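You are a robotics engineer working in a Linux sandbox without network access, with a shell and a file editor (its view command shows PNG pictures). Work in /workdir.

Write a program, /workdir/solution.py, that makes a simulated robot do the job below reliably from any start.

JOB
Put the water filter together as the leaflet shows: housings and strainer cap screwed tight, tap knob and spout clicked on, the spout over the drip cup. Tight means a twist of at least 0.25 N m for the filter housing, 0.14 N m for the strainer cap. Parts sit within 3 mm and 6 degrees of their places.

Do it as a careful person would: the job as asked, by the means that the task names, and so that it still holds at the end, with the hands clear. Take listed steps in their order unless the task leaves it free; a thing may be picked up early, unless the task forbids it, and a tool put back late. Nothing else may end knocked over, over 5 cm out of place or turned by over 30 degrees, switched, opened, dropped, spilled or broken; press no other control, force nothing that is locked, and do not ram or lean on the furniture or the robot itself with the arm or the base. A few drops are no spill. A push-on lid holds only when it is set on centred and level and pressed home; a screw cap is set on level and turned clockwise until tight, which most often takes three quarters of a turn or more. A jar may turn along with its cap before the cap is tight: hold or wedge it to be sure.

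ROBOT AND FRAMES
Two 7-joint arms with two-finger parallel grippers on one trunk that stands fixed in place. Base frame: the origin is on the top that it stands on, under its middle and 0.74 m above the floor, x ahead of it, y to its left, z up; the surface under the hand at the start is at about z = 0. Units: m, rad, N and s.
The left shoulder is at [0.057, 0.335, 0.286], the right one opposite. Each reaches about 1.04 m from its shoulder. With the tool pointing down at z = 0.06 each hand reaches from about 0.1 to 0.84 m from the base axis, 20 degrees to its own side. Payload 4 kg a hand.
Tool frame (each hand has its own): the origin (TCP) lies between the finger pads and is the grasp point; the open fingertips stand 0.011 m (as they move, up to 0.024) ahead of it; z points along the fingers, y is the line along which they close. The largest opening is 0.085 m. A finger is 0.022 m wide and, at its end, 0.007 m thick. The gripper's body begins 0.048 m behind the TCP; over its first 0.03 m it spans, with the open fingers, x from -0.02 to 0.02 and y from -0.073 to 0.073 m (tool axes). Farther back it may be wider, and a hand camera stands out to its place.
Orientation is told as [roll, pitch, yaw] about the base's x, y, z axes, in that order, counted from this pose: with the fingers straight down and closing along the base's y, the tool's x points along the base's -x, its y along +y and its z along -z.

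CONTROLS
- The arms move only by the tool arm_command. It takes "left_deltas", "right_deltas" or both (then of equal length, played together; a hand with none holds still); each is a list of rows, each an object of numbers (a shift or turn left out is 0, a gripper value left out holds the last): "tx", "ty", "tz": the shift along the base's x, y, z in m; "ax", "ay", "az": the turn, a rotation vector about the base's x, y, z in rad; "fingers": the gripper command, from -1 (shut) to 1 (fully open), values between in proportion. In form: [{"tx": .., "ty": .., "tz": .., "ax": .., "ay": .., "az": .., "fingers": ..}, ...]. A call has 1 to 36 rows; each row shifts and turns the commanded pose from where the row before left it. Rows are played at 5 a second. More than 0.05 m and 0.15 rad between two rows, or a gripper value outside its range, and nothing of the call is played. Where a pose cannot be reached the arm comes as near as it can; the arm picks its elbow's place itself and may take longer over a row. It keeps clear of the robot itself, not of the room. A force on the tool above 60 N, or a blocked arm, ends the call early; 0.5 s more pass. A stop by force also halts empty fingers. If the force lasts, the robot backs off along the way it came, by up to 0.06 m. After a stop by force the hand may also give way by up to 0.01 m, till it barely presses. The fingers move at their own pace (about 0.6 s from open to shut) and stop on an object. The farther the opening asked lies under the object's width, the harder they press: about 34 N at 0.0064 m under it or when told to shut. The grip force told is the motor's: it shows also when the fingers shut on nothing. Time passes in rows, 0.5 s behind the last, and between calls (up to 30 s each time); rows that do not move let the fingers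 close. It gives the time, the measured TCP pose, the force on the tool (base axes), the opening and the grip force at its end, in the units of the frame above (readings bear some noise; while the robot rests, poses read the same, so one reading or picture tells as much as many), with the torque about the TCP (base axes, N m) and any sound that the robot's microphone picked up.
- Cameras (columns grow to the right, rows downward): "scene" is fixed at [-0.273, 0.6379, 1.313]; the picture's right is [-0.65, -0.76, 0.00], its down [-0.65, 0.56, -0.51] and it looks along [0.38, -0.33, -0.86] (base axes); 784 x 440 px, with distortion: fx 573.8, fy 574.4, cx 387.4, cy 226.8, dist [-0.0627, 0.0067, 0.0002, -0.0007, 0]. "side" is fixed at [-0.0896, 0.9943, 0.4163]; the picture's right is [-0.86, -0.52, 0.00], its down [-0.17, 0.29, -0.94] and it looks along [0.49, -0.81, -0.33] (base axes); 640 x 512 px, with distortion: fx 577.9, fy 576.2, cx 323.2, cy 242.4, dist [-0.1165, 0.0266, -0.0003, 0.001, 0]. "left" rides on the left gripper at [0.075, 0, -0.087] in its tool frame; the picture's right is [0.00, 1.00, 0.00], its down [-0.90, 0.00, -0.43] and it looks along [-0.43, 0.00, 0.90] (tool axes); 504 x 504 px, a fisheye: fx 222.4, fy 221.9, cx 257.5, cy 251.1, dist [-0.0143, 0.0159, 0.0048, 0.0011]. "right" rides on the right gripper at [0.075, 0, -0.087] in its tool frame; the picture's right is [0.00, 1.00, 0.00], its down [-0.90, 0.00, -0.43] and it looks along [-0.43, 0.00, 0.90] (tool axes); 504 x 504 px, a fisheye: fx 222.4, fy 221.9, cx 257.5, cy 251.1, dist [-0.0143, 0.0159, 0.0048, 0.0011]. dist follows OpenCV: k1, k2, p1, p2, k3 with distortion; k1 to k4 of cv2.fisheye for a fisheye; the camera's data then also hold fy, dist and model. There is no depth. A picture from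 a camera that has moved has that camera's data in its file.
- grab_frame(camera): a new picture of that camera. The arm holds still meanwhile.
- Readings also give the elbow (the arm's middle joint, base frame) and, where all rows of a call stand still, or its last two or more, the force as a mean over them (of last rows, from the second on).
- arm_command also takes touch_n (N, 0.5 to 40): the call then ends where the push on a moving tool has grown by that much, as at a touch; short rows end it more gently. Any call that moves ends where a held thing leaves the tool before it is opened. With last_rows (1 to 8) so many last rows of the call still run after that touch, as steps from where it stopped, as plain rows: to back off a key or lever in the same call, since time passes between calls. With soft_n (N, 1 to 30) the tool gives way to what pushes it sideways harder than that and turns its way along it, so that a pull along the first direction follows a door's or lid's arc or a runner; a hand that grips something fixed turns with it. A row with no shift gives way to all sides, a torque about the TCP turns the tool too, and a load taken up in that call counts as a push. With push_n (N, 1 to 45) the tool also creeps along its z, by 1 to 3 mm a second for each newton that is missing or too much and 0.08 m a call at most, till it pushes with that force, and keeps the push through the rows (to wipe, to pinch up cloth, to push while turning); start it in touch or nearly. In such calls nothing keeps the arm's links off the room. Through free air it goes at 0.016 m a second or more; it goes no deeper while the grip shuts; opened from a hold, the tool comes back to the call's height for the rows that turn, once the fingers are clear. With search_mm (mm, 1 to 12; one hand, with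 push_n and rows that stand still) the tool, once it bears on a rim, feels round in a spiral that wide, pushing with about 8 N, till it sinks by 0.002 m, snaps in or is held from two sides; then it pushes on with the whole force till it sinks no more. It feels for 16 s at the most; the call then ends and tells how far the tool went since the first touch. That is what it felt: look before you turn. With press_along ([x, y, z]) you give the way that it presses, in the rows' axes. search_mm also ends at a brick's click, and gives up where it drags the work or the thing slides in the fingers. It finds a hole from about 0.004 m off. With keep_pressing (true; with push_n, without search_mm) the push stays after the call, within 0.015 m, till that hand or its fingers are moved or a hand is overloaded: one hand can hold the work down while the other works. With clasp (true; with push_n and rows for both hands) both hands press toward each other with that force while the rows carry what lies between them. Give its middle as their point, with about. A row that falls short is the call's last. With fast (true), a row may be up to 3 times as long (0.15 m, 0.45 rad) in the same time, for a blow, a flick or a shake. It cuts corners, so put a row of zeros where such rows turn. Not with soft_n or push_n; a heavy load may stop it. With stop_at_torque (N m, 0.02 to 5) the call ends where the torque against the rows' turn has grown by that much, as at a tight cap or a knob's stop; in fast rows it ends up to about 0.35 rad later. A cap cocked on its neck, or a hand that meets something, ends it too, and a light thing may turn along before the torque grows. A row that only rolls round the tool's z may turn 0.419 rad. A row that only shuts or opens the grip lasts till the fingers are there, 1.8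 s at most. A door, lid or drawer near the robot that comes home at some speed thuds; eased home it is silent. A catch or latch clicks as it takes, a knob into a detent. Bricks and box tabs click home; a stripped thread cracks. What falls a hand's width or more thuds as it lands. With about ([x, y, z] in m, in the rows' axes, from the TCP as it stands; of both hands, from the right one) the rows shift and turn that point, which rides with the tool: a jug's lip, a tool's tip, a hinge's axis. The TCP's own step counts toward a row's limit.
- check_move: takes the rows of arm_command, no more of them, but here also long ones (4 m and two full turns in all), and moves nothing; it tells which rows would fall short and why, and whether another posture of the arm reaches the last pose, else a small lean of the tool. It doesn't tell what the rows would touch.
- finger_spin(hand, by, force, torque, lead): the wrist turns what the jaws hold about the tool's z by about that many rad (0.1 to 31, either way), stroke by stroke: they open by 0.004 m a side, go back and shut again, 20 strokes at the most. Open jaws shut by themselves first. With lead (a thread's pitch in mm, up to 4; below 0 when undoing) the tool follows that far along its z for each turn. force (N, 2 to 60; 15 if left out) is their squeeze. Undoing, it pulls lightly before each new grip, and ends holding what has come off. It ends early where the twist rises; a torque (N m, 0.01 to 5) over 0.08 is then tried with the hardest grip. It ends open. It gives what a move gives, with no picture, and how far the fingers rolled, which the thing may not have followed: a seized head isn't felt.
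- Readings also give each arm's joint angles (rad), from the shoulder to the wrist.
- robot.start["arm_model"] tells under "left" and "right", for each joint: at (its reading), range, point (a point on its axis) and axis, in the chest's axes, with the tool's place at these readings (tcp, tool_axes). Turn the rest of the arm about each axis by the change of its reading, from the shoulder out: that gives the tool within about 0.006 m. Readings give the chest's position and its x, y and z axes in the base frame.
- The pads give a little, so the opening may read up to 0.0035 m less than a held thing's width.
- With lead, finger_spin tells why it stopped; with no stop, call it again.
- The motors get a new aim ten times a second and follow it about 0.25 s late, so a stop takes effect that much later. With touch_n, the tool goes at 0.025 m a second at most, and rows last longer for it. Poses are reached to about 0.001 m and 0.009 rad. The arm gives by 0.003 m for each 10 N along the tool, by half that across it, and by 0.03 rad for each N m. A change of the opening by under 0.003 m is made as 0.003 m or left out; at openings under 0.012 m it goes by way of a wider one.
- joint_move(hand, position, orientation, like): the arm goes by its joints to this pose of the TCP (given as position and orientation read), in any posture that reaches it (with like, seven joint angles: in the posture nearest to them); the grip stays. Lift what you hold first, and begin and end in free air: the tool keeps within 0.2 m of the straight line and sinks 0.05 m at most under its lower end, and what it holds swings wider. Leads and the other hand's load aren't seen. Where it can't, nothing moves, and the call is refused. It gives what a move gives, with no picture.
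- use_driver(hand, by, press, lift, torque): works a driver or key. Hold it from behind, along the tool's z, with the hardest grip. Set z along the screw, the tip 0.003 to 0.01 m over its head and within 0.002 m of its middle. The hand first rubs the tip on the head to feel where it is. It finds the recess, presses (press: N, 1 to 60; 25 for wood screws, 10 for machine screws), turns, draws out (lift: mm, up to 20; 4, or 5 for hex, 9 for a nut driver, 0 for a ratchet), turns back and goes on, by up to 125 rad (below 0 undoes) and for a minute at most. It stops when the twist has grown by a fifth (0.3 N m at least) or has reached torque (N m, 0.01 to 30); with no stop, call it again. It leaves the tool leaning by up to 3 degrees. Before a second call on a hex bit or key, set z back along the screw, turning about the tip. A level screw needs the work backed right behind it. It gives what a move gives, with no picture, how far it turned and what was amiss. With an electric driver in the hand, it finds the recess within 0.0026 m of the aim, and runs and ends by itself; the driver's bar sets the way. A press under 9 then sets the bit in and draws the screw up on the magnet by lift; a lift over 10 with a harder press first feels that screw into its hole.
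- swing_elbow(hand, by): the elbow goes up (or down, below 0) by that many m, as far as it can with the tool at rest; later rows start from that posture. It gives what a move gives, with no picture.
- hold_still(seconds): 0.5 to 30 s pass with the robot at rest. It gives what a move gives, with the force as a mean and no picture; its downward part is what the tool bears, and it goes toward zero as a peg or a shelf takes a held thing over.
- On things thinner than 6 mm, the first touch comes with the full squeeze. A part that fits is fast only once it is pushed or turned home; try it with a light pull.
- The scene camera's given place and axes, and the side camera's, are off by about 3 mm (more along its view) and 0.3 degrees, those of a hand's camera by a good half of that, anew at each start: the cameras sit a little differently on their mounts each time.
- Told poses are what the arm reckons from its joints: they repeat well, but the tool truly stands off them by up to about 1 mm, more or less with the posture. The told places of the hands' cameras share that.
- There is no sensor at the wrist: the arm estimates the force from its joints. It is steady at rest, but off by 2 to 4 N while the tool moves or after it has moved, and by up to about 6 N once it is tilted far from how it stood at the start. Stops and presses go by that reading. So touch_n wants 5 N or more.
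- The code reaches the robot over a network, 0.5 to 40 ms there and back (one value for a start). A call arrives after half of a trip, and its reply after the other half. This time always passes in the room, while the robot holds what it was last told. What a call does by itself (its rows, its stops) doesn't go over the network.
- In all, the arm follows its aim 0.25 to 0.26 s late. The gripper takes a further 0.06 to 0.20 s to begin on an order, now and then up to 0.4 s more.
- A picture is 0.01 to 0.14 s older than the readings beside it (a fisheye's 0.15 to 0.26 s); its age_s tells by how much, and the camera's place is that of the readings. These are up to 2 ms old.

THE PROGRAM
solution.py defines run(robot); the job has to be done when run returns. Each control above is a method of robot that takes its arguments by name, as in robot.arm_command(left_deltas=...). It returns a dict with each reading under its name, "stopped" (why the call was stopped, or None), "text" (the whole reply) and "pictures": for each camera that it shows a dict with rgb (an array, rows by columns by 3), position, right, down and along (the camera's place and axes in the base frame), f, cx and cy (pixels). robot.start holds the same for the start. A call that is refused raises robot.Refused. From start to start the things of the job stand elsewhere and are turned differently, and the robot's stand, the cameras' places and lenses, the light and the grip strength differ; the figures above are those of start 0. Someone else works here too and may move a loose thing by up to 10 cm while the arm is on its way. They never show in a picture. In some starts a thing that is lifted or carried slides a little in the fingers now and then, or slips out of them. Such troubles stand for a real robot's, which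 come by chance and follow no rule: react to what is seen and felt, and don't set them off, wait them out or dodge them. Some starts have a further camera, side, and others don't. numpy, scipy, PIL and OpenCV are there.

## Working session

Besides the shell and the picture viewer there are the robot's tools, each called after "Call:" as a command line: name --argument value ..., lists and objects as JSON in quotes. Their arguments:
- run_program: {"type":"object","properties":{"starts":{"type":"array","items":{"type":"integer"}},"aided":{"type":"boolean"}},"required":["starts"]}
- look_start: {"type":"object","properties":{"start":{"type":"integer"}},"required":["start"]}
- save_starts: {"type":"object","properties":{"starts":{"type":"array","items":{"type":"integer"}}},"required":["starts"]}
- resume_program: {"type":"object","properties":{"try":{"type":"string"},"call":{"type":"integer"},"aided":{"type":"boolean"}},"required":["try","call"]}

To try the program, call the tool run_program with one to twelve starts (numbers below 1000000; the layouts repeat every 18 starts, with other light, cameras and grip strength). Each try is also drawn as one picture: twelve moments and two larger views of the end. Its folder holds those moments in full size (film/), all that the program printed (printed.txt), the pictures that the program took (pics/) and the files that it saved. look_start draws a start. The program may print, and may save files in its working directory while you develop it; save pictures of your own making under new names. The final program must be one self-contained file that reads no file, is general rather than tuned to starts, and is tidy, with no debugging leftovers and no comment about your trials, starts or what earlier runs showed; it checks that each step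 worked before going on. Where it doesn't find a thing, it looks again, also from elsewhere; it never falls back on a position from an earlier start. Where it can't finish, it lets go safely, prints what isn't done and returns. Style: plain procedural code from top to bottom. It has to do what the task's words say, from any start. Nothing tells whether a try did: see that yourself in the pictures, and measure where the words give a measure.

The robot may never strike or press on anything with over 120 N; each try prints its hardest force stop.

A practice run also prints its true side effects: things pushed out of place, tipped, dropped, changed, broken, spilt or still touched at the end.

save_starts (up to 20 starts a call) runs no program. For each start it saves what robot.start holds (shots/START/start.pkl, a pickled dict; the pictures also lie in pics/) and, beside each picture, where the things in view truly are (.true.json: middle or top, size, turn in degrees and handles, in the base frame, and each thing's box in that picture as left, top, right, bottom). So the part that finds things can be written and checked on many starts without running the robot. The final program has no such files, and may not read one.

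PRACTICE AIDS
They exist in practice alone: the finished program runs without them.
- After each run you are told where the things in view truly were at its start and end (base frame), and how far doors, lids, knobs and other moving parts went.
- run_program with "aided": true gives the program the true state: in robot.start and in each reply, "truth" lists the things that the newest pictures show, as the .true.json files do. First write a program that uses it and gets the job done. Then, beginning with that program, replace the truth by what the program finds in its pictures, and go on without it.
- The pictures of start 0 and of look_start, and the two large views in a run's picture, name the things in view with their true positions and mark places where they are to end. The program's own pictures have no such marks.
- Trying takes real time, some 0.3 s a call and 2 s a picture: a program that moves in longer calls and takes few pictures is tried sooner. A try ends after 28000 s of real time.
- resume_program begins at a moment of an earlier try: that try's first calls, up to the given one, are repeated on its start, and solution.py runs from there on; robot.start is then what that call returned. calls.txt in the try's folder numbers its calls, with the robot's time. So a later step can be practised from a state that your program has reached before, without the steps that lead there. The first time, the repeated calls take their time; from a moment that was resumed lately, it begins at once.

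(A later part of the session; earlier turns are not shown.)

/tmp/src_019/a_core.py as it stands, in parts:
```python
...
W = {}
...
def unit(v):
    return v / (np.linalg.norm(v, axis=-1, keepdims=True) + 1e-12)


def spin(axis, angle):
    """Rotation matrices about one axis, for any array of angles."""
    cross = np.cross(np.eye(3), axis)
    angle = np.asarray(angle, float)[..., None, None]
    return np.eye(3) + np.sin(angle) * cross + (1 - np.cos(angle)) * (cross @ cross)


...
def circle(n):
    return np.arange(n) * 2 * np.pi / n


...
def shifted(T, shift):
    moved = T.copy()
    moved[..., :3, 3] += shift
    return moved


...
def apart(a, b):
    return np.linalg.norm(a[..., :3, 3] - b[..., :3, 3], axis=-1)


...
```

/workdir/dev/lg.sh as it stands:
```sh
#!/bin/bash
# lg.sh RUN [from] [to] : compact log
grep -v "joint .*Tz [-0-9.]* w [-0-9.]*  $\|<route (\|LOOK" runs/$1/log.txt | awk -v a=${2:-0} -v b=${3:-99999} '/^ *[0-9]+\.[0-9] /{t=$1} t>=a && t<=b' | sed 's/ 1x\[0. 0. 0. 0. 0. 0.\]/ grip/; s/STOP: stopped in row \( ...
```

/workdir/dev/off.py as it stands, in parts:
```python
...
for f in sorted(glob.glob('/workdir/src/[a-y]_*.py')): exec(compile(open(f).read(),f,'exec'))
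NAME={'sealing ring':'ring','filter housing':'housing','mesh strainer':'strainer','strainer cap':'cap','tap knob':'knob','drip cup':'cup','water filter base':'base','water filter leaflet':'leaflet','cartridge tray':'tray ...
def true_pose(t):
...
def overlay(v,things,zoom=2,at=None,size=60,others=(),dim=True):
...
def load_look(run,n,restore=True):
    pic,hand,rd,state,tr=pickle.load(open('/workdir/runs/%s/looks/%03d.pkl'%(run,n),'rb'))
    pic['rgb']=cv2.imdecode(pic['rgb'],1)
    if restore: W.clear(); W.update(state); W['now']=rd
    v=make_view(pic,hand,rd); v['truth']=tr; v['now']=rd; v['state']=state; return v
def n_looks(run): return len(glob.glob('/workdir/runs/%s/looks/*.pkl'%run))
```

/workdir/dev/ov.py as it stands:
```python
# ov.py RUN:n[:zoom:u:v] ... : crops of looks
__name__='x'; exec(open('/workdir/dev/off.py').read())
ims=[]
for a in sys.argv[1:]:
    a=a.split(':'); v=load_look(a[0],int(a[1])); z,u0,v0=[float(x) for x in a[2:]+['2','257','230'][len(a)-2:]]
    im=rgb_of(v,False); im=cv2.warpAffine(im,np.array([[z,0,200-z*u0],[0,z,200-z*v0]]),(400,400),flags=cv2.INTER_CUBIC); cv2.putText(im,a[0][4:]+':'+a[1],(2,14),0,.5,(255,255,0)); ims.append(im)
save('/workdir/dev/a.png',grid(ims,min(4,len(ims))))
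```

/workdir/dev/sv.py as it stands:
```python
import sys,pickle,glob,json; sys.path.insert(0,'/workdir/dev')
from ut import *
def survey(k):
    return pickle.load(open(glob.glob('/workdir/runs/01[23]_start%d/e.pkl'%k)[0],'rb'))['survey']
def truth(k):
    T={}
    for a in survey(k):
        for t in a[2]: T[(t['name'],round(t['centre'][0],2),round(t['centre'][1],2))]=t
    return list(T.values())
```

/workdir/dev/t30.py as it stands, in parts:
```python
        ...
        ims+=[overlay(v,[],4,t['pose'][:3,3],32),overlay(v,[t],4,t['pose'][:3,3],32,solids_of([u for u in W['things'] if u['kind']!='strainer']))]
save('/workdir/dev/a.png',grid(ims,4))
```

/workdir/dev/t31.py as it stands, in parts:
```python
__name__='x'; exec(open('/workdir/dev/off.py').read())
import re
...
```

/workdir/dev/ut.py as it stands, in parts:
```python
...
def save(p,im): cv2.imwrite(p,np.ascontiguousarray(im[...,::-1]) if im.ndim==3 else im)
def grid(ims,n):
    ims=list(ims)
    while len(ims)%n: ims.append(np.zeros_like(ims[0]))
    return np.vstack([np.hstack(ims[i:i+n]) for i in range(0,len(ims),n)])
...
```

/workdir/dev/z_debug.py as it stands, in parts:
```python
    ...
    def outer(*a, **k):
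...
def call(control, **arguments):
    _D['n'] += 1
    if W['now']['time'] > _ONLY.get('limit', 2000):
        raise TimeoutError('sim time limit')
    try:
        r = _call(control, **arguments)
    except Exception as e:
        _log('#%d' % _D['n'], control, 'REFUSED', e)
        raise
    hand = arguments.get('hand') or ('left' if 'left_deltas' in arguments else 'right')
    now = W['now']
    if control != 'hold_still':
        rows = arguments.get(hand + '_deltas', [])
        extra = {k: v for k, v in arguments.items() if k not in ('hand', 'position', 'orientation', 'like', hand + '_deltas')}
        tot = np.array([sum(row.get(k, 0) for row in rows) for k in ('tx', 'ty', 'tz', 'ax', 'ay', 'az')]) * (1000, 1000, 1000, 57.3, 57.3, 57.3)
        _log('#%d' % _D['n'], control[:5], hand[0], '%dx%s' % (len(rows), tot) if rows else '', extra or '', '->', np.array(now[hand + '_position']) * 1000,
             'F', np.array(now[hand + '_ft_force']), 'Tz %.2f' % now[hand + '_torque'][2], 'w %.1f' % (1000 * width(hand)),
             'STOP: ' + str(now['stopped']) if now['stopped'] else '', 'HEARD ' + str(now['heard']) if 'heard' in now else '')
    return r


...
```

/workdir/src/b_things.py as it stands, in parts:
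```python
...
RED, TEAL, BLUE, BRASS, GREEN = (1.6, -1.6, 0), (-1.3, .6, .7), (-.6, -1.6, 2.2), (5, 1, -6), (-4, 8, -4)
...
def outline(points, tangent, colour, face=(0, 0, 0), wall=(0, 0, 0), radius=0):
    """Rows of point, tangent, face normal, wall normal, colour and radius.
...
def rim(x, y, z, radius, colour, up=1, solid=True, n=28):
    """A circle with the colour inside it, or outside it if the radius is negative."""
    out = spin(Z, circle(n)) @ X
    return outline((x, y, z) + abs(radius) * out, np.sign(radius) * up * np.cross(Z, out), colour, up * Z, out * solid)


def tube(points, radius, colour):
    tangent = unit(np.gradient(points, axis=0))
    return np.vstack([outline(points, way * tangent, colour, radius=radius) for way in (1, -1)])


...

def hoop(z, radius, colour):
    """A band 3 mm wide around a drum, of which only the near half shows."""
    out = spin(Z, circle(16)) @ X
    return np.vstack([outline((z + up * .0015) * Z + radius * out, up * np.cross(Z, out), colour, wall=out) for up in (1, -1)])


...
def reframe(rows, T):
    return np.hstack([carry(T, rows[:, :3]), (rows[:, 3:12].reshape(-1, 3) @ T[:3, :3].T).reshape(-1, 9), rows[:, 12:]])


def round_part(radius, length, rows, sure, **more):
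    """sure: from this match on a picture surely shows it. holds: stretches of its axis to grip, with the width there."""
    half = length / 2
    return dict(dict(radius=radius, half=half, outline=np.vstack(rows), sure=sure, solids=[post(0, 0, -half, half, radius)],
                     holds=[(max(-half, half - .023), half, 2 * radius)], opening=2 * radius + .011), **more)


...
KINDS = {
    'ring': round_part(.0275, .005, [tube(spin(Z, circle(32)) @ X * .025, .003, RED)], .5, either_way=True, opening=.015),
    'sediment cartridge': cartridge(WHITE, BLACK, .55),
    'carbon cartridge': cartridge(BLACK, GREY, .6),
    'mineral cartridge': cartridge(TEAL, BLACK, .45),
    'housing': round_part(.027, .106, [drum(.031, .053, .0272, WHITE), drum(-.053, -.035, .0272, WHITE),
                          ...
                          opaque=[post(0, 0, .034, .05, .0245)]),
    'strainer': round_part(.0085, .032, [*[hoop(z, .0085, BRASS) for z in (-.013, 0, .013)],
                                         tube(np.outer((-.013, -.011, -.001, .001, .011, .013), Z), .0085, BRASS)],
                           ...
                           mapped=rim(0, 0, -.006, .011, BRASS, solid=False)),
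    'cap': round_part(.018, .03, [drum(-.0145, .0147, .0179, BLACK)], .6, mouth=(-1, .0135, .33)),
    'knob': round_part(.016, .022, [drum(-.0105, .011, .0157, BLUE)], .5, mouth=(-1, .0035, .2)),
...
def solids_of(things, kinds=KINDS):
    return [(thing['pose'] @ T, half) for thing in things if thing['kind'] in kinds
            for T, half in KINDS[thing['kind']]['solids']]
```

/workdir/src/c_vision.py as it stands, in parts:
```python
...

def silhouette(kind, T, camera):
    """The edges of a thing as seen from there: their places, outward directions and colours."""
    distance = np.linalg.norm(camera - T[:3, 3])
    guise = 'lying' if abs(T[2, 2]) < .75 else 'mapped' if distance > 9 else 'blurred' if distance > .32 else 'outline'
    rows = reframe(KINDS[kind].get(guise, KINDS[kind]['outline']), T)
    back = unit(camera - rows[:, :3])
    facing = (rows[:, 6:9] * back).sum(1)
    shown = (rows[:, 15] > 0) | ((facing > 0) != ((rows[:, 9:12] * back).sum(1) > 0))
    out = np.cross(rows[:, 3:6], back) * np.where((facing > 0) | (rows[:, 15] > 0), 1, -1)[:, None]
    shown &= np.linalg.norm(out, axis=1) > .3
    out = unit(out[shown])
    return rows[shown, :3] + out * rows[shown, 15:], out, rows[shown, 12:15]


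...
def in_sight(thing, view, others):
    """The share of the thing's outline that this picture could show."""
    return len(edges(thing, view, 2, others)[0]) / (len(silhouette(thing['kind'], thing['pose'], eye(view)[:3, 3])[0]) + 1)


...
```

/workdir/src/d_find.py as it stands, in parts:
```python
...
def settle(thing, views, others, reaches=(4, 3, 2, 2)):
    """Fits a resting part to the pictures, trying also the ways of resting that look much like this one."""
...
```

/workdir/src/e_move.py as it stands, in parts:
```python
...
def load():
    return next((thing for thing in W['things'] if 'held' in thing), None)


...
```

```bash
cd /workdir; for k in 0 3 12; do echo "== $k"; grep -n "strai\|stra@" runs/021_start$k/log.txt | cut -c1-200 | head -20; grep -n ">advance 9" runs/021_start$k/log.txt | head -3; done
```

```text
== 0
55:  80.7  <find_parts (stra) stra@[392. 525.  16.] err [ 0.1 -1.3 -0. ] tilt 0.0/0 m0.46 [cpu 11.1]
74:          stra@[392. 525.  16.] err [ 0.1 -1.3 -0. ] tilt 0.0/0 m0.46
1242:1486.7   <follow_parts None stra@[386. 529.   8.] err [-5.9  2.9 -7.5] tilt 90.0/0 m0.36 
1256:1506.5   <follow_parts None stra@[387. 520.   8.] err [-4.9 -5.6 -7.5] tilt 90.0/0 m0.37 
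1270:1525.7   <follow_parts None stra@[387. 520.   9.] err [-5.  -6.  -7.5] tilt 90.0/0 m0.47 
1273:1531.6   <follow_parts None stra@[392. 525.  16.] err [ 0.2 -1.1 -0.1] tilt 0.0/0 m0.69 
1286:1540.5   <follow_parts None stra@[384. 526.   8.] err [-8.3  0.3 -7.5] tilt 89.9/0 m0.34 
1299:1553.9   <follow_parts None stra@[385. 525.   8.] err [-7.4 -0.9 -7.5] tilt 89.9/0 m0.51 
1302:1559.8   <follow_parts None stra@[392. 525.  16.] err [-0.3 -1.  -0.1] tilt 0.0/0 m0.69 
1315:1568.5   <follow_parts None stra@[387. 530.   9.] err [-5.2  4.1 -7.5] tilt 90.0/0 m0.35 
1329:1587.7   <follow_parts None stra@[384. 525.   8.] err [-8.1 -1.1 -7.5] tilt 89.9/0 m0.35 
1342:1606.5   <follow_parts None stra@[385. 524.   9.] err [-7.  -1.6 -7.5] tilt 90.0/0 m0.49 
1345:1612.5   <follow_parts None stra@[392. 525.  16.] err [-0.3 -1.3 -0.1] tilt 0.0/0 m0.69 
1358:1621.2   <follow_parts None stra@[387. 529.   8.] err [-4.7  3.2 -7.5] tilt 90.0/0 m0.34 
1372:1639.9   <follow_parts None stra@[384. 528.   8.] err [-8.   1.6 -7.5] tilt 89.9/0 m0.35 
1385:1650.7   <follow_parts None stra@[386. 530.   8.] err [-6.   4.  -7.5] tilt 90.0/0 m0.35 
1398:1662.2   <follow_parts None stra@[391. 532.   8.] err [-1.1  6.3 -7.5] tilt 90.0/0 m0.40 
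1411:1682.6   <follow_parts None stra@[390. 533.   9.] err [-1.6  6.7 -7.4] tilt 90.0/0 m0.54 
1414:1688.6   <follow_parts None stra@[392. 526.  16.] err [-0.3  0.4 -0.1] tilt 0.0/0 m0.65 
1428:1697.8   <follow_parts None stra@[387. 519.   8.] err [-4.8 -7.  -7.5] tilt 89.9/0 m0.36 
1233:1478.4 >advance 9
1246:1487.5 >advance 9
1260:1507.4 >advance 9
== 3
55:  74.6  <find_parts (stra) stra@[454.  95.  20.] err [-0.4 -0.6  0. ] tilt 0.0/0 m0.45 [cpu 11.9]
74:          stra@[454.  95.  20.] err [-0.4 -0.6  0. ] tilt 0.0/0 m0.45
752: 911.4   <follow_parts None stra@[458.  90.  12.] err [ 3.9 -5.6 -7.5] tilt 90.0/0 m0.44 
755: 917.2   <follow_parts None stra@[453.  97.  20.] err [-0.9  0.7 -0.1] tilt 0.0/0 m0.66 
768: 926.3   <follow_parts None stra@[449.  99.  13.] err [-5.3  2.9 -7.5] tilt 90.0/0 m0.33 
782: 940.8   <follow_parts None stra@[453.  96.  20.] err [-0.7  0.3 -0. ] tilt 0.0/0 m0.58 
796: 950.6   <follow_parts None stra@[447.  91.  12.] err [-6.7 -5.1 -7.5] tilt 89.9/0 m0.37 
809: 967.4   <follow_parts None stra@[452.  88.  12.] err [-1.8 -8.3 -7.5] tilt 89.9/0 m0.38 
825: 994.1   <follow_parts None stra@[450.  90.  12.] err [-3.7 -6.2 -7.5] tilt 89.9/0 m0.37 
841:1020.0   <follow_parts None stra@[449.  90.  12.] err [-5.  -6.  -7.5] tilt 89.9/0 m0.35 
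844:1025.3   <follow_parts None stra@[451.  90.  12.] err [-2.8 -6.5 -7.6] tilt 89.9/0 m0.36 
860:1052.3   <follow_parts None stra@[448.  93.  12.] err [-6.2 -3.  -7.5] tilt 90.0/0 m0.41 
876:1079.9   <follow_parts None stra@[453.  95.  20.] err [-1.4 -1.3 -0. ] tilt 0.0/0 m0.35 
889:1087.5   <follow_parts None stra@[449.  90.  12.] err [-4.6 -6.  -7.5] tilt 89.9/0 m0.35 
902:1103.1   <follow_parts None stra@[448.  91.  12.] err [-6.3 -5.4 -7.5] tilt 89.9/0 m0.35 
915:1118.3   <follow_parts None stra@[448.  91.  12.] err [-6.4 -5.  -7.5] tilt 89.9/0 m0.36 
918:1123.6   <follow_parts None stra@[449.  91.  12.] err [-4.9 -5.4 -7.6] tilt 89.9/0 m0.42 
931:1139.7   <follow_parts None stra@[447.  92.  12.] err [-6.6 -3.9 -7.5] tilt 89.9/0 m0.35 
944:1155.8   <follow_parts None stra@[446.  93.  12.] err [-7.8 -3.4 -7.5] tilt 89.9/0 m0.35 
947:1161.1   <follow_parts None stra@[449.  90.  12.] err [-4.6 -6.  -7.6] tilt 89.9/0 m0.50 
739: 890.4 >advance 9
759: 918.7 >advance 9
772: 927.2 >advance 9
== 12
56:  76.3  <find_parts (stra) stra@[ 88. 105.  16.] err [ 0.9  1.4 -0. ] tilt 0.0/0 m0.59 [cpu 11.6]
75:          stra@[ 88. 105.  16.] err [ 0.9  1.4 -0. ] tilt 0.0/0 m0.59
623:          stra@[ 89. 103.  16.] err [ 1.9 -0.6 -0. ] tilt 0.0/0 m0.64
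1019:          stra@[ 89. 104.  16.] err [ 1.5 -0.4 -0. ] tilt 0.0/0 m0.57
1133:1340.5   <follow_parts None stra@[82. 96.  8.] err [-5.  -8.3 -7.5] tilt 90.0/0 m0.35 
1146:1356.6   <follow_parts None stra@[87. 96.  8.] err [-0.4 -8.4 -7.5] tilt 89.9/0 m0.36 
1159:1373.7   <follow_parts None stra@[88. 95.  8.] err [ 0.8 -9.2 -7.5] tilt 89.9/0 m0.36 
1162:1379.2   <follow_parts None stra@[86. 95.  8.] err [-1.  -9.1 -7.6] tilt 89.9/0 m0.39 
1175:1395.6   <follow_parts None stra@[85. 97.  8.] err [-2.3 -7.2 -7.5] tilt 90.0/0 m0.39 
1178:1401.1   <follow_parts None stra@[ 86. 102.  16.] err [-1.4 -2.1 -0. ] tilt 0.0/0 m0.57 
1191:1408.5   <follow_parts None stra@[92. 97.  8.] err [ 5.2 -7.1 -7.5] tilt 89.9/0 m0.34 
1204:1423.9   <follow_parts None stra@[89. 95.  8.] err [ 2.  -8.7 -7.5] tilt 90.0/0 m0.34 
1217:1439.0   <follow_parts None stra@[87. 95.  8.] err [-0.3 -8.6 -7.5] tilt 89.9/0 m0.35 
1230:1453.9   <follow_parts None stra@[82. 98.  8.] err [-5.4 -5.8 -7.5] tilt 90.0/0 m0.31 
1244:1470.8   <follow_parts None stra@[ 81. 102.   8.] err [-5.9 -1.6 -7.5] tilt 89.9/0 m0.37 
1257:1481.3   <follow_parts None stra@[87. 98.  8.] err [ 0.4 -6.3 -7.5] tilt 90.0/0 m0.39 
1271:1504.0   <follow_parts None stra@[ 79. 102.   8.] err [-8.  -1.6 -7.5] tilt 90.0/0 m0.32 
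1285:1523.3   <follow_parts None stra@[ 81. 104.   8.] err [-5.5 -0.5 -7.5] tilt 90.0/0 m0.37 
1298:1541.9   <follow_parts None stra@[ 86. 104.  16.] err [-0.9 -0.5 -0. ] tilt 0.0/0 m0.52 
1312:1550.2   <follow_parts None stra@[ 80. 102.   8.] err [-7.  -2.2 -7.5] tilt 89.9/0 m0.34 
1124:1332.6 >advance 9
1137:1341.4 >advance 9
1150:1357.5 >advance 9
```

```bash
cd /workdir; cat > dev/t32.py <<'EOF'
# collect all close looks in which the strainer rests on table/tray
__name__='x'; exec(open('/workdir/dev/off.py').read())
import re
out=[]
for run in sorted(r.split('/')[-1] for r in glob.glob('/workdir/runs/0[12][019]_start*')):
    if not n_looks(run): continue
    for n in range(n_looks(run)):
        pic,hand,rd,state,tr=pickle.load(open('/workdir/runs/%s/looks/%03d.pkl'%(run,n),'rb'))
        t=[u for u in tr if u['name']=='mesh strainer']
        if not t or 'base' not in state or not 0<t[0]['centre'][2]<.03: continue
        c=np.array(t[0]['centre']); d=np.linalg.norm(pic['position']-c)
        if d<.34 and unit(c-pic['position'])@pic['along']>.75 and not any('held' in u for u in state['things']): out.append((run,n,round(float(d),2),t[0]['tilt']))
pickle.dump(out,open('/tmp/strainers.pkl','wb')); print(len(out),sum(60<o[3]<120 for o in out))
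ims=[]; sel=sorted(out,key=lambda o:(60<o[3]<120,o[2])); a=[o for o in sel if not 60<o[3]<120]; b=[o for o in sel if 60<o[3]<120]
for run,n,d,tilt in [a[i] for i in np.linspace(0,len(a)-1,24).astype(int)]+[b[i] for i in np.linspace(0,len(b)-1,16).astype(int)]:
    v=load_look(run,n); t=[u for u in v['truth'] if u['name']=='mesh strainer'][0]
    im=overlay(v,[],4,t['centre'],25); cv2.putText(im,'%s %d %.2f %d'%(run[1:3]+run[9:],n,d,tilt),(2,12),0,.45,(255,255,0)); ims.append(im)
save('/workdir/dev/a.png',grid(ims,8))
EOF
python dev/t32.py
```

```text
245 34
```

View /workdir/dev/a.png

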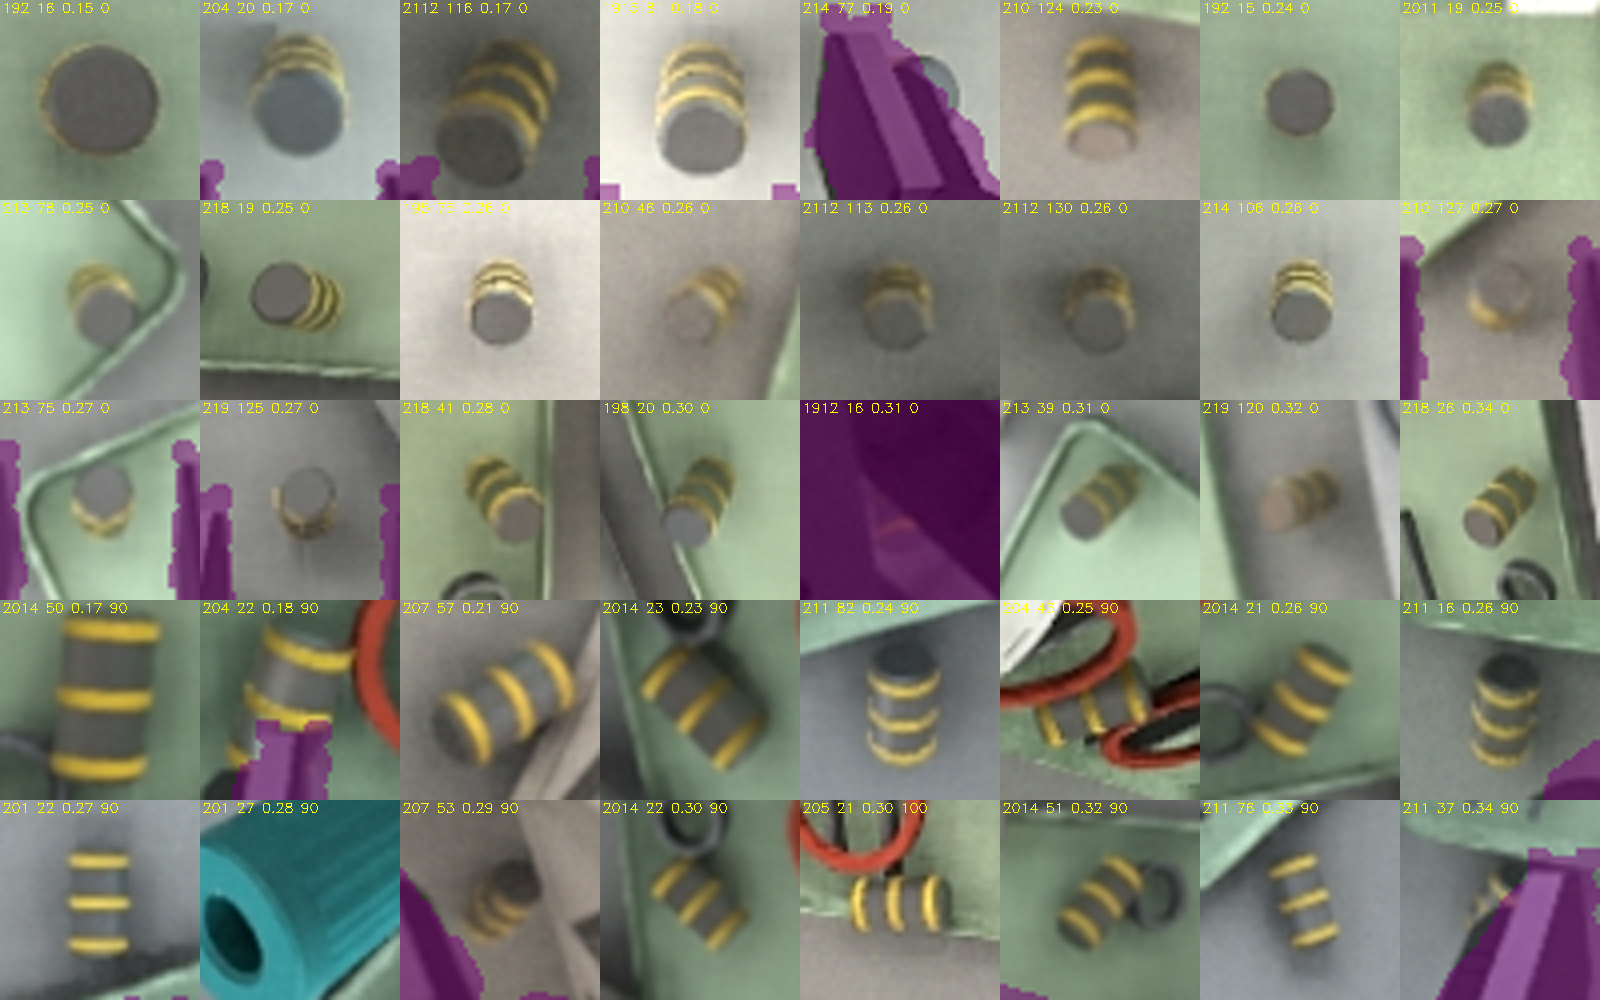

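```bash
cd /workdir; python - <<'EOF'
p='src/b_things.py'; s=open(p).read()
s=s.replace('''def hoop(z, radius, colour):
    """A band 3 mm wide around a drum, of which only the near half shows."""
    out = spin(Z, circle(16)) @ X
    return np.vstack([outline((z + up * .0015) * Z + radius * out, up * np.cross(Z, out), colour, wall=out) for up in (1, -1)])
''','''def hoop(z, half, radius, colour):
    """A band around a drum, of which only the near half shows."""
    out, sides = spin(Z, circle(16)) @ X, np.outer(z + np.linspace(-.8, .8, 2 + int(half / .003)) * half, Z)
    return np.vstack([tube(sides, radius, colour)]
                     + [outline((z + up * half) * Z + radius * out, up * np.cross(Z, out), colour, wall=out) for up in (1, -1)])
''')
a=s.index("    'strainer': round_part("); b=s.index("    'cap': round_part(")
s=s[:a]+'''    'strainer': round_part(.0085, .032, [hoop(z, .0015, .0085, BRASS) for z in (-.013, 0, .013)], .35,
                           either_way=True, holds=[(-.016, .016, .017)], opening=.025,
                           blurred=hoop(0, .0145, .0088, BRASS), mapped=rim(0, 0, -.006, .011, BRASS, solid=False)),
'''+s[b:]
open(p,'w').write(s)
p='src/c_vision.py'; s=open(p).read()
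a=s.index("def silhouette("); b=s.index("    back = unit(camera - rows[:, :3])")
s=s[:a]+'''def guise(kind, T, camera):
    """The outline that suits this view: on a map, lying down, or with the strainer's hoops too close to tell apart."""
    sight, lying = camera - T[:3, 3], abs(T[2, 2]) < .75
    name = 'lying' if lying else 'outline'
    if kind == 'strainer':
        spacing = np.linalg.norm(np.cross(sight, T[:3, 2])) / (sight @ sight)
        name = 'mapped' if sight[2] > 9 and not lying else 'blurred' if spacing < SP or sight @ sight > FAR ** 2 else name
    return KINDS[kind].get(name, KINDS[kind]['outline'])


SP, FAR = 1.6, .35


def silhouette(kind, T, camera):
    """The edges of a thing as seen from there: their places, outward directions and colours."""
    rows = reframe(guise(kind, T, camera), T)
'''+s[b:]
open(p,'w').write(s)
EOF
cat > dev/t33.py <<'EOF'
__name__='x'; exec(open('/workdir/dev/off.py').read())
np.set_printoptions(precision=2,suppress=True,linewidth=200)
S=pickle.load(open('/tmp/strainers.pkl','rb')); rng=np.random.default_rng(0); D=[]
for run,n,d,tilt in S:
    v=load_look(run,n); t=[u for u in v['truth'] if u['name']=='mesh strainer'][0]
    if 15<tilt<75 or 105<tilt<165 or (not 60<tilt<120 and rng.random()<.5): continue
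    T=true_pose(dict(t,tilt=90 if 60<tilt<120 else 0))['pose']; others=solids_of([u for u in W['things'] if u['kind'] not in('strainer','tray','rails')])
    if in_sight(dict(kind='strainer',pose=T),v,others)>.7: D.append((v,dict(W),T,others,rng.normal(0,.0015,3)*(1,1,0),d,run,n))
print(len(D))
for SP,FAR in eval(sys.argv[1]):
    R=[]
    for v,state,T,others,off,d,run,n in D:
        W.clear(); W.update(state); o=dict(kind='strainer',pose=shifted(T,off)); settle(o,[v],others,(7,5,3,2,2))
        R.append((abs(T[2,2])>.5,(abs(T[2,2])>.5)==(abs(o['pose'][2,2])>.5),apart(o['pose'],T)*1000,o['match'],d))
    R=np.array(R,float)
    for up in (1,0):
        r=R[R[:,0]==up]; g=r[r[:,1]>0]; print(SP,FAR,'up' if up else 'lying',len(r),'wrong',len(r)-len(g),r[r[:,1]==0][:,3],'err',np.percentile(g[:,2],[50,90,100]),'match',np.percentile(g[:,3],[0,10,50]),flush=True)
EOF
export OMP_NUM_THREADS=1 OPENBLAS_NUM_THREADS=1; python dev/t33.py "[(1.2,.35),(1.6,.35)]" & python dev/t33.py "[(2,.35),(2.5,.35)]"; wait
```

```text
138
1.2 0.35 up 106 wrong 0 [] err [1.13 2.19 4.57] match [0.18 0.34 0.51]
1.2 0.35 lying 32 wrong 0 [] err [1.31 2.69 3.53] match [0.38 0.49 0.67]
138
2 0.35 up 106 wrong 0 [] err [1.24 2.28 4.57] match [0.18 0.47 0.53]
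2 0.35 lying 32 wrong 0 [] err [1.31 2.69 3.53] match [0.44 0.51 0.67]
1.6 0.35 up 106 wrong 0 [] err [1.17 2.26 4.57] match [0.18 0.44 0.52]
1.6 0.35 lying 32 wrong 0 [] err [1.31 3.03 3.76] match [0.44 0.49 0.67]
2.5 0.35 up 106 wrong 0 [] err [1.3  2.33 4.57] match [0.18 0.49 0.54]
2.5 0.35 lying 32 wrong 0 [] err [1.31 2.62 4.39] match [0.51 0.56 0.67]
```

```bash
cd /workdir; python - <<'EOF'
p='src/c_vision.py'; s=open(p).read()
s=s.replace("spacing < SP or sight @ sight > FAR ** 2","spacing < 2 or sight @ sight > .35 ** 2").replace("SP, FAR = 1.6, .35\n\n\n","")
open(p,'w').write(s)
EOF
export OMP_NUM_THREADS=1 OPENBLAS_NUM_THREADS=1; (python dev/t2.py > /tmp/t2.txt 2>&1; python dev/t20.py > /tmp/t20.txt 2>&1) & 
grep -n ">advance 8" runs/021_start8/log.txt runs/021_start2/log.txt; t=$(grep ">advance 8" runs/021_start8/log.txt | head -1 | awk '{print $1}'); W=170 dev/lg.sh 021_start8 $t | grep -v "^ [a-z]*@" | head -90
```

```text
runs/021_start8/log.txt:684: 829.1 >advance 8
runs/021_start8/log.txt:720: 875.3 >advance 8
runs/021_start8/log.txt:821: 981.5 >advance 8
runs/021_start8/log.txt:837:1008.9 >advance 8
runs/021_start8/log.txt:850:1020.7 >advance 8
runs/021_start8/log.txt:866:1043.2 >advance 8
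runs/021_start8/log.txt:879:1055.4 >advance 8
runs/021_start8/log.txt:895:1078.3 >advance 8
runs/021_start8/log.txt:911:1096.6 >advance 8
runs/021_start8/log.txt:927:1119.8 >advance 8
runs/021_start8/log.txt:940:1132.0 >advance 8
runs/021_start8/log.txt:956:1155.3 >advance 8
runs/021_start8/log.txt:969:1167.2 >advance 8
runs/021_start8/log.txt:985:1190.1 >advance 8
runs/021_start8/log.txt:998:1202.3 >advance 8
runs/021_start8/log.txt:1014:1226.2 >advance 8
runs/021_start8/log.txt:1027:1239.0 >advance 8
runs/021_start8/log.txt:1040:1257.3 >advance 8
runs/021_start8/log.txt:1053:1270.3 >advance 8
runs/021_start8/log.txt:1066:1288.5 >advance 8
runs/021_start2/log.txt:797: 986.0 >advance 8
runs/021_start2/log.txt:911:1123.1 >advance 8
runs/021_start2/log.txt:1023:1269.7 >advance 8
runs/021_start2/log.txt:1135:1415.4 >advance 8
 829.1 <follow_base True base@[353. -13. 30.] err [1.6 0. 0.7] tilt 0.1/0 yaw -90.6/-91.0 m0.74 
 829.1 <finish None 
 829.1 <advance True 
 829.1 >advance 8
 829.1 <plan_move None 
 829.1 >drag hous
 829.1 <plan_drag (right,<[ 412.9 -388.2 85.5] 17deg>,[-0. 0. 0.]) 
 829.1 >calibrate_hand right
 829.1 <calibrate_hand None True [0. 0. 0.] [0. 0. 0.] 
 839.7 #438 r grip -> [ 423.2 -377.7 173. ] F [-0.5 0.1 2.1] Tz 0.09 w 0.0 
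 840.7 <follow_parts None hous@[ 408. -394. 31.] err [-1.4 0.2 -0.5] tilt 89.9/90 m0.67 
 843.2 #441 r 9x[ 0.2 -0.6 -40.8 0. 0.3 0.1] -> [ 422.9 -378.4 132. ] F [0.1 1.1 0. ] Tz 0.08 w 0.0 
 845.7 #442 r 10x[-10.1 -10.4 -47.6 0.3 -0.2 0.2] {'touch_n': 7} -> [ 412.7 -388.7 84.5] F [-1.3 0.9 1.2] Tz 0.12 w 0.0 
 847.4 #443 r 6x[ 0. 0. -12. 0. 0. 0.] {'touch_n': 6} -> [ 413.5 -388.5 79.5] F [-0.7 1.2 1.1] Tz 0.21 w 0.0 STOP6 touch
 848.6 #444 r 4x[-0.8 -0.2 -7. -0.1 -0. 0. ] {'touch_n': 6} -> [ 413.5 -388.5 79.5] F [-0.8 0.7 1.3] Tz 0.17 w 0.0 STOP3 touch
 851.5 #445 r 12x[-45. 0. 0. 0. 0. 0.] {'push_n': 6, 'press_along': [0, 0, -1]} -> [ 373.2 -386.9 84.2] F [ 4.6 1.2 12.9] Tz -0.06 w 0.0 
 853.1 #446 r 5x[ 0. 0. 20. 0. 0. 0.] {'touch_n': 12} -> [ 367.4 -388.4 98.7] F [-0.5 0.8 0.1] Tz 0.00 w 0.0 
 854.4 #447 r 4x[ 4.1 4.1 19.1 0. 0. 0. ] {'touch_n': 12} -> [ 371. -384.5 118. ] F [-0.8 -0.1 0.3] Tz -0.20 w 0.0 
 855.1 #448 r 1x[ 6.7 6.4 28.5 0. 0. 0. ] -> [ 378.7 -378. 146.8] F [-0.1 -0.4 -0.5] Tz -0.08 w 0.0 
 855.9 #449 r 1x[-1. -0.1 26.2 0. 0. 0. ] -> [ 378. -378.6 172.9] F [-1.2 0.5 -1.2] Tz -0.02 w 0.0 
 855.9 >find_again hous right
 875.3 <find_parts (hous) hous@[ 405. -395. 31.] err [-2. 1.2 0.1] tilt 89.5/90 m0.53 [cpu 1.8]
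 875.3 <find_again None [cpu 2.0]
 875.3 <drag True [cpu 3.2]
 875.3 <advance True [cpu 3.3]
 875.3 >advance 8
 875.3 <plan_move None 
 875.3 >drag hous
 875.3 <plan_drag (left,<[ 405. -381.3 81.9] 34deg>,[-0. 0. 0.]) 
 875.3 >calibrate_hand left
 875.3 <calibrate_hand None True [ 0.3 -1.3 2.7] [ 3.1 -0.2 -0.2] 
 895.8 #464 l grip -> [ 404.9 -352.9 169.7] F [ 2.7 -0.7 2. ] Tz 0.11 w 0.0 
 896.8 <follow_parts None hous@[ 408. -396. 31.] err [0.7 0.4 0. ] tilt 89.5/90 m0.47 
 899.5 #467 l 10x[ 2.2 -0.9 -46.6 -0.1 0.2 1.1] {'touch_n': 7} -> [ 407.4 -354.3 122.7] F [-0.7 1.3 -0.9] Tz 0.43 w 0.0 
 900.5 <follow_parts None hous@[ 408. -396. 31.] err [ 0.8 -0.1 -0.1] tilt 89.7/90 m0.51 
 901.3 #470 l 1x[-0.8 -0.1 0.1 0.1 -0.4 0.3] -> [ 406.4 -354.5 123. ] F [1.7 0.6 0.9] Tz 0.09 w 0.0 
 903.9 #471 l 10x[ 1. -28. -41.3 -0.1 -0. -0.2] {'touch_n': 7} -> [ 407.3 -382.4 82.6] F [ 1. 1.5 -0.2] Tz 0.19 w 0.0 
 905.5 #472 l 6x[ 0. 0. -12. 0. 0. 0.] {'touch_n': 6} -> [ 407.4 -382.9 80.6] F [1.7 1.6 0.8] Tz 0.15 w 0.0 STOP5 touch
 907.0 #473 l 6x[ -0.1 0.5 -10. 0.4 0. -0. ] {'touch_n': 6} -> [ 407.4 -382.7 80.5] F [1.7 0. 2.1] Tz 0.11 w 0.0 STOP5 touch
 909.9 #474 l 12x[-45. 0. 0. 0. 0. 0.] {'push_n': 6, 'press_along': [0, 0, -1]} -> [ 362.4 -381.8 77.2] F [2.6 3.3 6.2] Tz 0.08 w 0.0 
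 911.4 #475 l 5x[ 0. 0. 20. 0. 0. 0.] {'touch_n': 12} -> [ 361.1 -382.3 95. ] F [2.7 0.6 0.8] Tz -0.05 w 0.0 
 912.9 #476 l 4x[-0.3 11.3 16.5 0. 0. 0. ] {'touch_n': 12} -> [ 361.3 -370.7 111.2] F [ 0. -0.3 0.2] Tz 0.15 w 0.0 
 913.8 #477 l 2x[-0.9 16.6 25.1 0. 0. 0. ] -> [ 360.3 -354.4 136.3] F [ 1.1 -0.8 1.3] Tz 0.06 w 0.0 
 914.8 #478 l 2x[ 0.1 0.3 33.5 0.1 0.1 0. ] -> [ 360. -353.6 170.4] F [ 2.3 -0.1 0.4] Tz -0.01 w 0.0 
 914.8 >find_again hous left
 914.8 >survey ()
 981.5 >check_seats (view,view,view,view,view,view)
 981.5 <sits True carb@[386. 27. 84.] err [-0.6 -1.2 -0.4] tilt 0.0/0 m0.23 
 981.5 <sits True mine@[385. -53. 84.] err [ 0.1 -1.2 -0.4] tilt 0.0/0 m0.69 
 981.5 <sits True ring@[385. -53. 39.] err [ 0.1 -0.2 -0.4] tilt 0.0/0 m0.65 
 981.5 <sits True ring@[388. 107. 39.] err [-0.3 0.7 -0.4] tilt 0.0/0 m0.65 
 981.5 <sits True ring@[386. 27. 39.] err [0.4 0.8 0.6] tilt 0.0/0 m0.65 
 981.5 <sits True sedi@[388. 107. 84.] err [ 0.7 -0.2 -0.4] tilt 0.0/0 m0.65 
 981.5 <check_seats None 
 981.5 <find_parts (hous) hous@[ 401. -380. 32.] err [-0.6 1.9 0.5] tilt 89.4/90 m0.61 [cpu 3.9]
 981.5 <survey None 
 table [ -95. -715. 720. 580.] [cpu 7.3]
 981.5 <find_again None [cpu 7.3]
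 981.5 <drag True [cpu 8.7]
 981.5 <advance True [cpu 8.9]
 981.5 >advance 8
 981.5 <plan_move (3.143,right,<[ 447. -360.3 45.6] 26deg>,0.054,<[180. 75. 27.] 90deg>) [cpu 6.2]
 981.5 >pick hous right <[ 447. -360.3 45.6] 26deg> 0.054
 981.5 >calibrate_hand right
 981.5 <calibrate_hand None True [0. 0. 0.] [0. 0. 0.] 
1001.4 #518 r grip -> [ 456.1 -340.6 171.5] F [-1.3 0.4 -0.9] Tz 0.10 w 65.5 
1002.4 <follow_parts None hous@[ 401. -380. 31.] err [-0.9 1.7 0.1] tilt 89.3/90 m0.55 
1006.5 #521 r 17x[ 0.1 -0.3 -81.5 0. -0. -0.3] {'touch_n': 7} -> [ 456.1 -340.6 89.7] F [0.7 0.2 0.3] Tz 0.15 w 65.5 
1007.5 <follow_parts None hous@[ 400. -381. 31.] err [-1.6 1.4 -0.4] tilt 89.5/90 m0.48 
1008.9 #524 r 3x[ 0. 0. 83.9 0. 0. 0. ] -> [ 456.2 -340.2 174.1] F [-0.3 0.6 -0.6] Tz -0.13 w 65.5 
1008.9 <pick False 
1008.9 <advance True [cpu 6.5]
1008.9 >advance 8
1008.9 <plan_move (2.023,right,<[ 448.7 -367. 38.4] 36deg>,0.054,None) [cpu 1.1]
1008.9 >pick hous right <[ 448.7 -367. 38.4] 36deg> 0.054
1008.9 >calibrate_hand right
1008.9 <calibrate_hand None True [0. 0. 0.] [0. 0. 0.] 
1018.8 #526 r grip -> [ 477.4 -365.6 169.7] F [ 0.5 0.8 -0.3] Tz 0.15 w 65.5 
1019.8 <follow_parts None hous@[ 401. -382. 30.] err [-1.1 -0.3 -0.8] tilt 89.9/90 m0.52 
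1020.7 #529 r 1x[0. 0. 4.3 0. 0. 0. ] -> [ 477.2 -365.7 174. ] F [ 0.5 0.9 -0.6] Tz 0.05 w 65.5 
1020.7 <pick False 
1020.7 <advance True [cpu 1.2]
1020.7 >advance 8
1020.7 <plan_move (3.148,right,<[ 446.6 -362.3 43.8] 27deg>,0.054,<[180. 75. 27.] 90deg>) [cpu 6.3]
1020.7 >pick hous right <[ 446.6 -362.3 43.8] 27deg> 0.054
1020.7 >calibrate_hand right
1020.7 <calibrate_hand None True [0. 0. 0.] [0. 0. 0.] 
1035.8 #531 r grip -> [ 456.2 -342.2 171.8] F [-0.6 0.9 -0.1] Tz -0.10 w 65.5 
1036.8 <follow_parts None hous@[ 400. -381. 30.] err [-2.4 1. -1.4] tilt 89.6/90 m0.60 
1041.0 #534 r 17x[ -1. 0.6 -83.5 0. -0.2 -0.7] {'touch_n': 7} -> [ 454.9 -341.7 88. ] F [-0.2 0.9 -0.3] Tz 0.09 w 65.5 
```

```bash
cd /workdir; grep "LOOK" runs/021_start8/log.txt | awk '$1>835 && $1<1045' | tr '\n' ';'; python dev/ov.py 021_start8:63:2:257:250 021_start8:64:2:257:250 021_start8:67:2:257:250 021_start8:68:2:257:250 021_start8:81:2:257:250 021_start8:82:2:257:250 021_start8:83:2:257:250 021_start8:85:2:257:250
```

```text
 840.7   #440 LOOK 65 r; 859.6    #452 LOOK 66 r; 867.5    #455 LOOK 67 r; 875.3    #458 LOOK 68 r; 896.8   #466 LOOK 69 l; 900.5   #469 LOOK 70 l; 922.4     #482 LOOK 71 l; 926.1     #485 LOOK 72 l; 934.0     #488 LOOK 73 l; 937.4     #491 LOOK 74 l; 942.5     #494 LOOK 75 l; 946.4     #497 LOOK 76 l; 957.6     #501 LOOK 77 r; 961.2     #504 LOOK 78 r; 969.2     #507 LOOK 79 r; 972.6     #510 LOOK 80 r; 977.7     #513 LOOK 81 r; 981.5     #516 LOOK 82 r;1002.4   #520 LOOK 83 r;1007.5   #523 LOOK 84 r;1019.8   #528 LOOK 85 r;1036.8   #533 LOOK 86 r;1042.0   #536 LOOK 87 r;
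```

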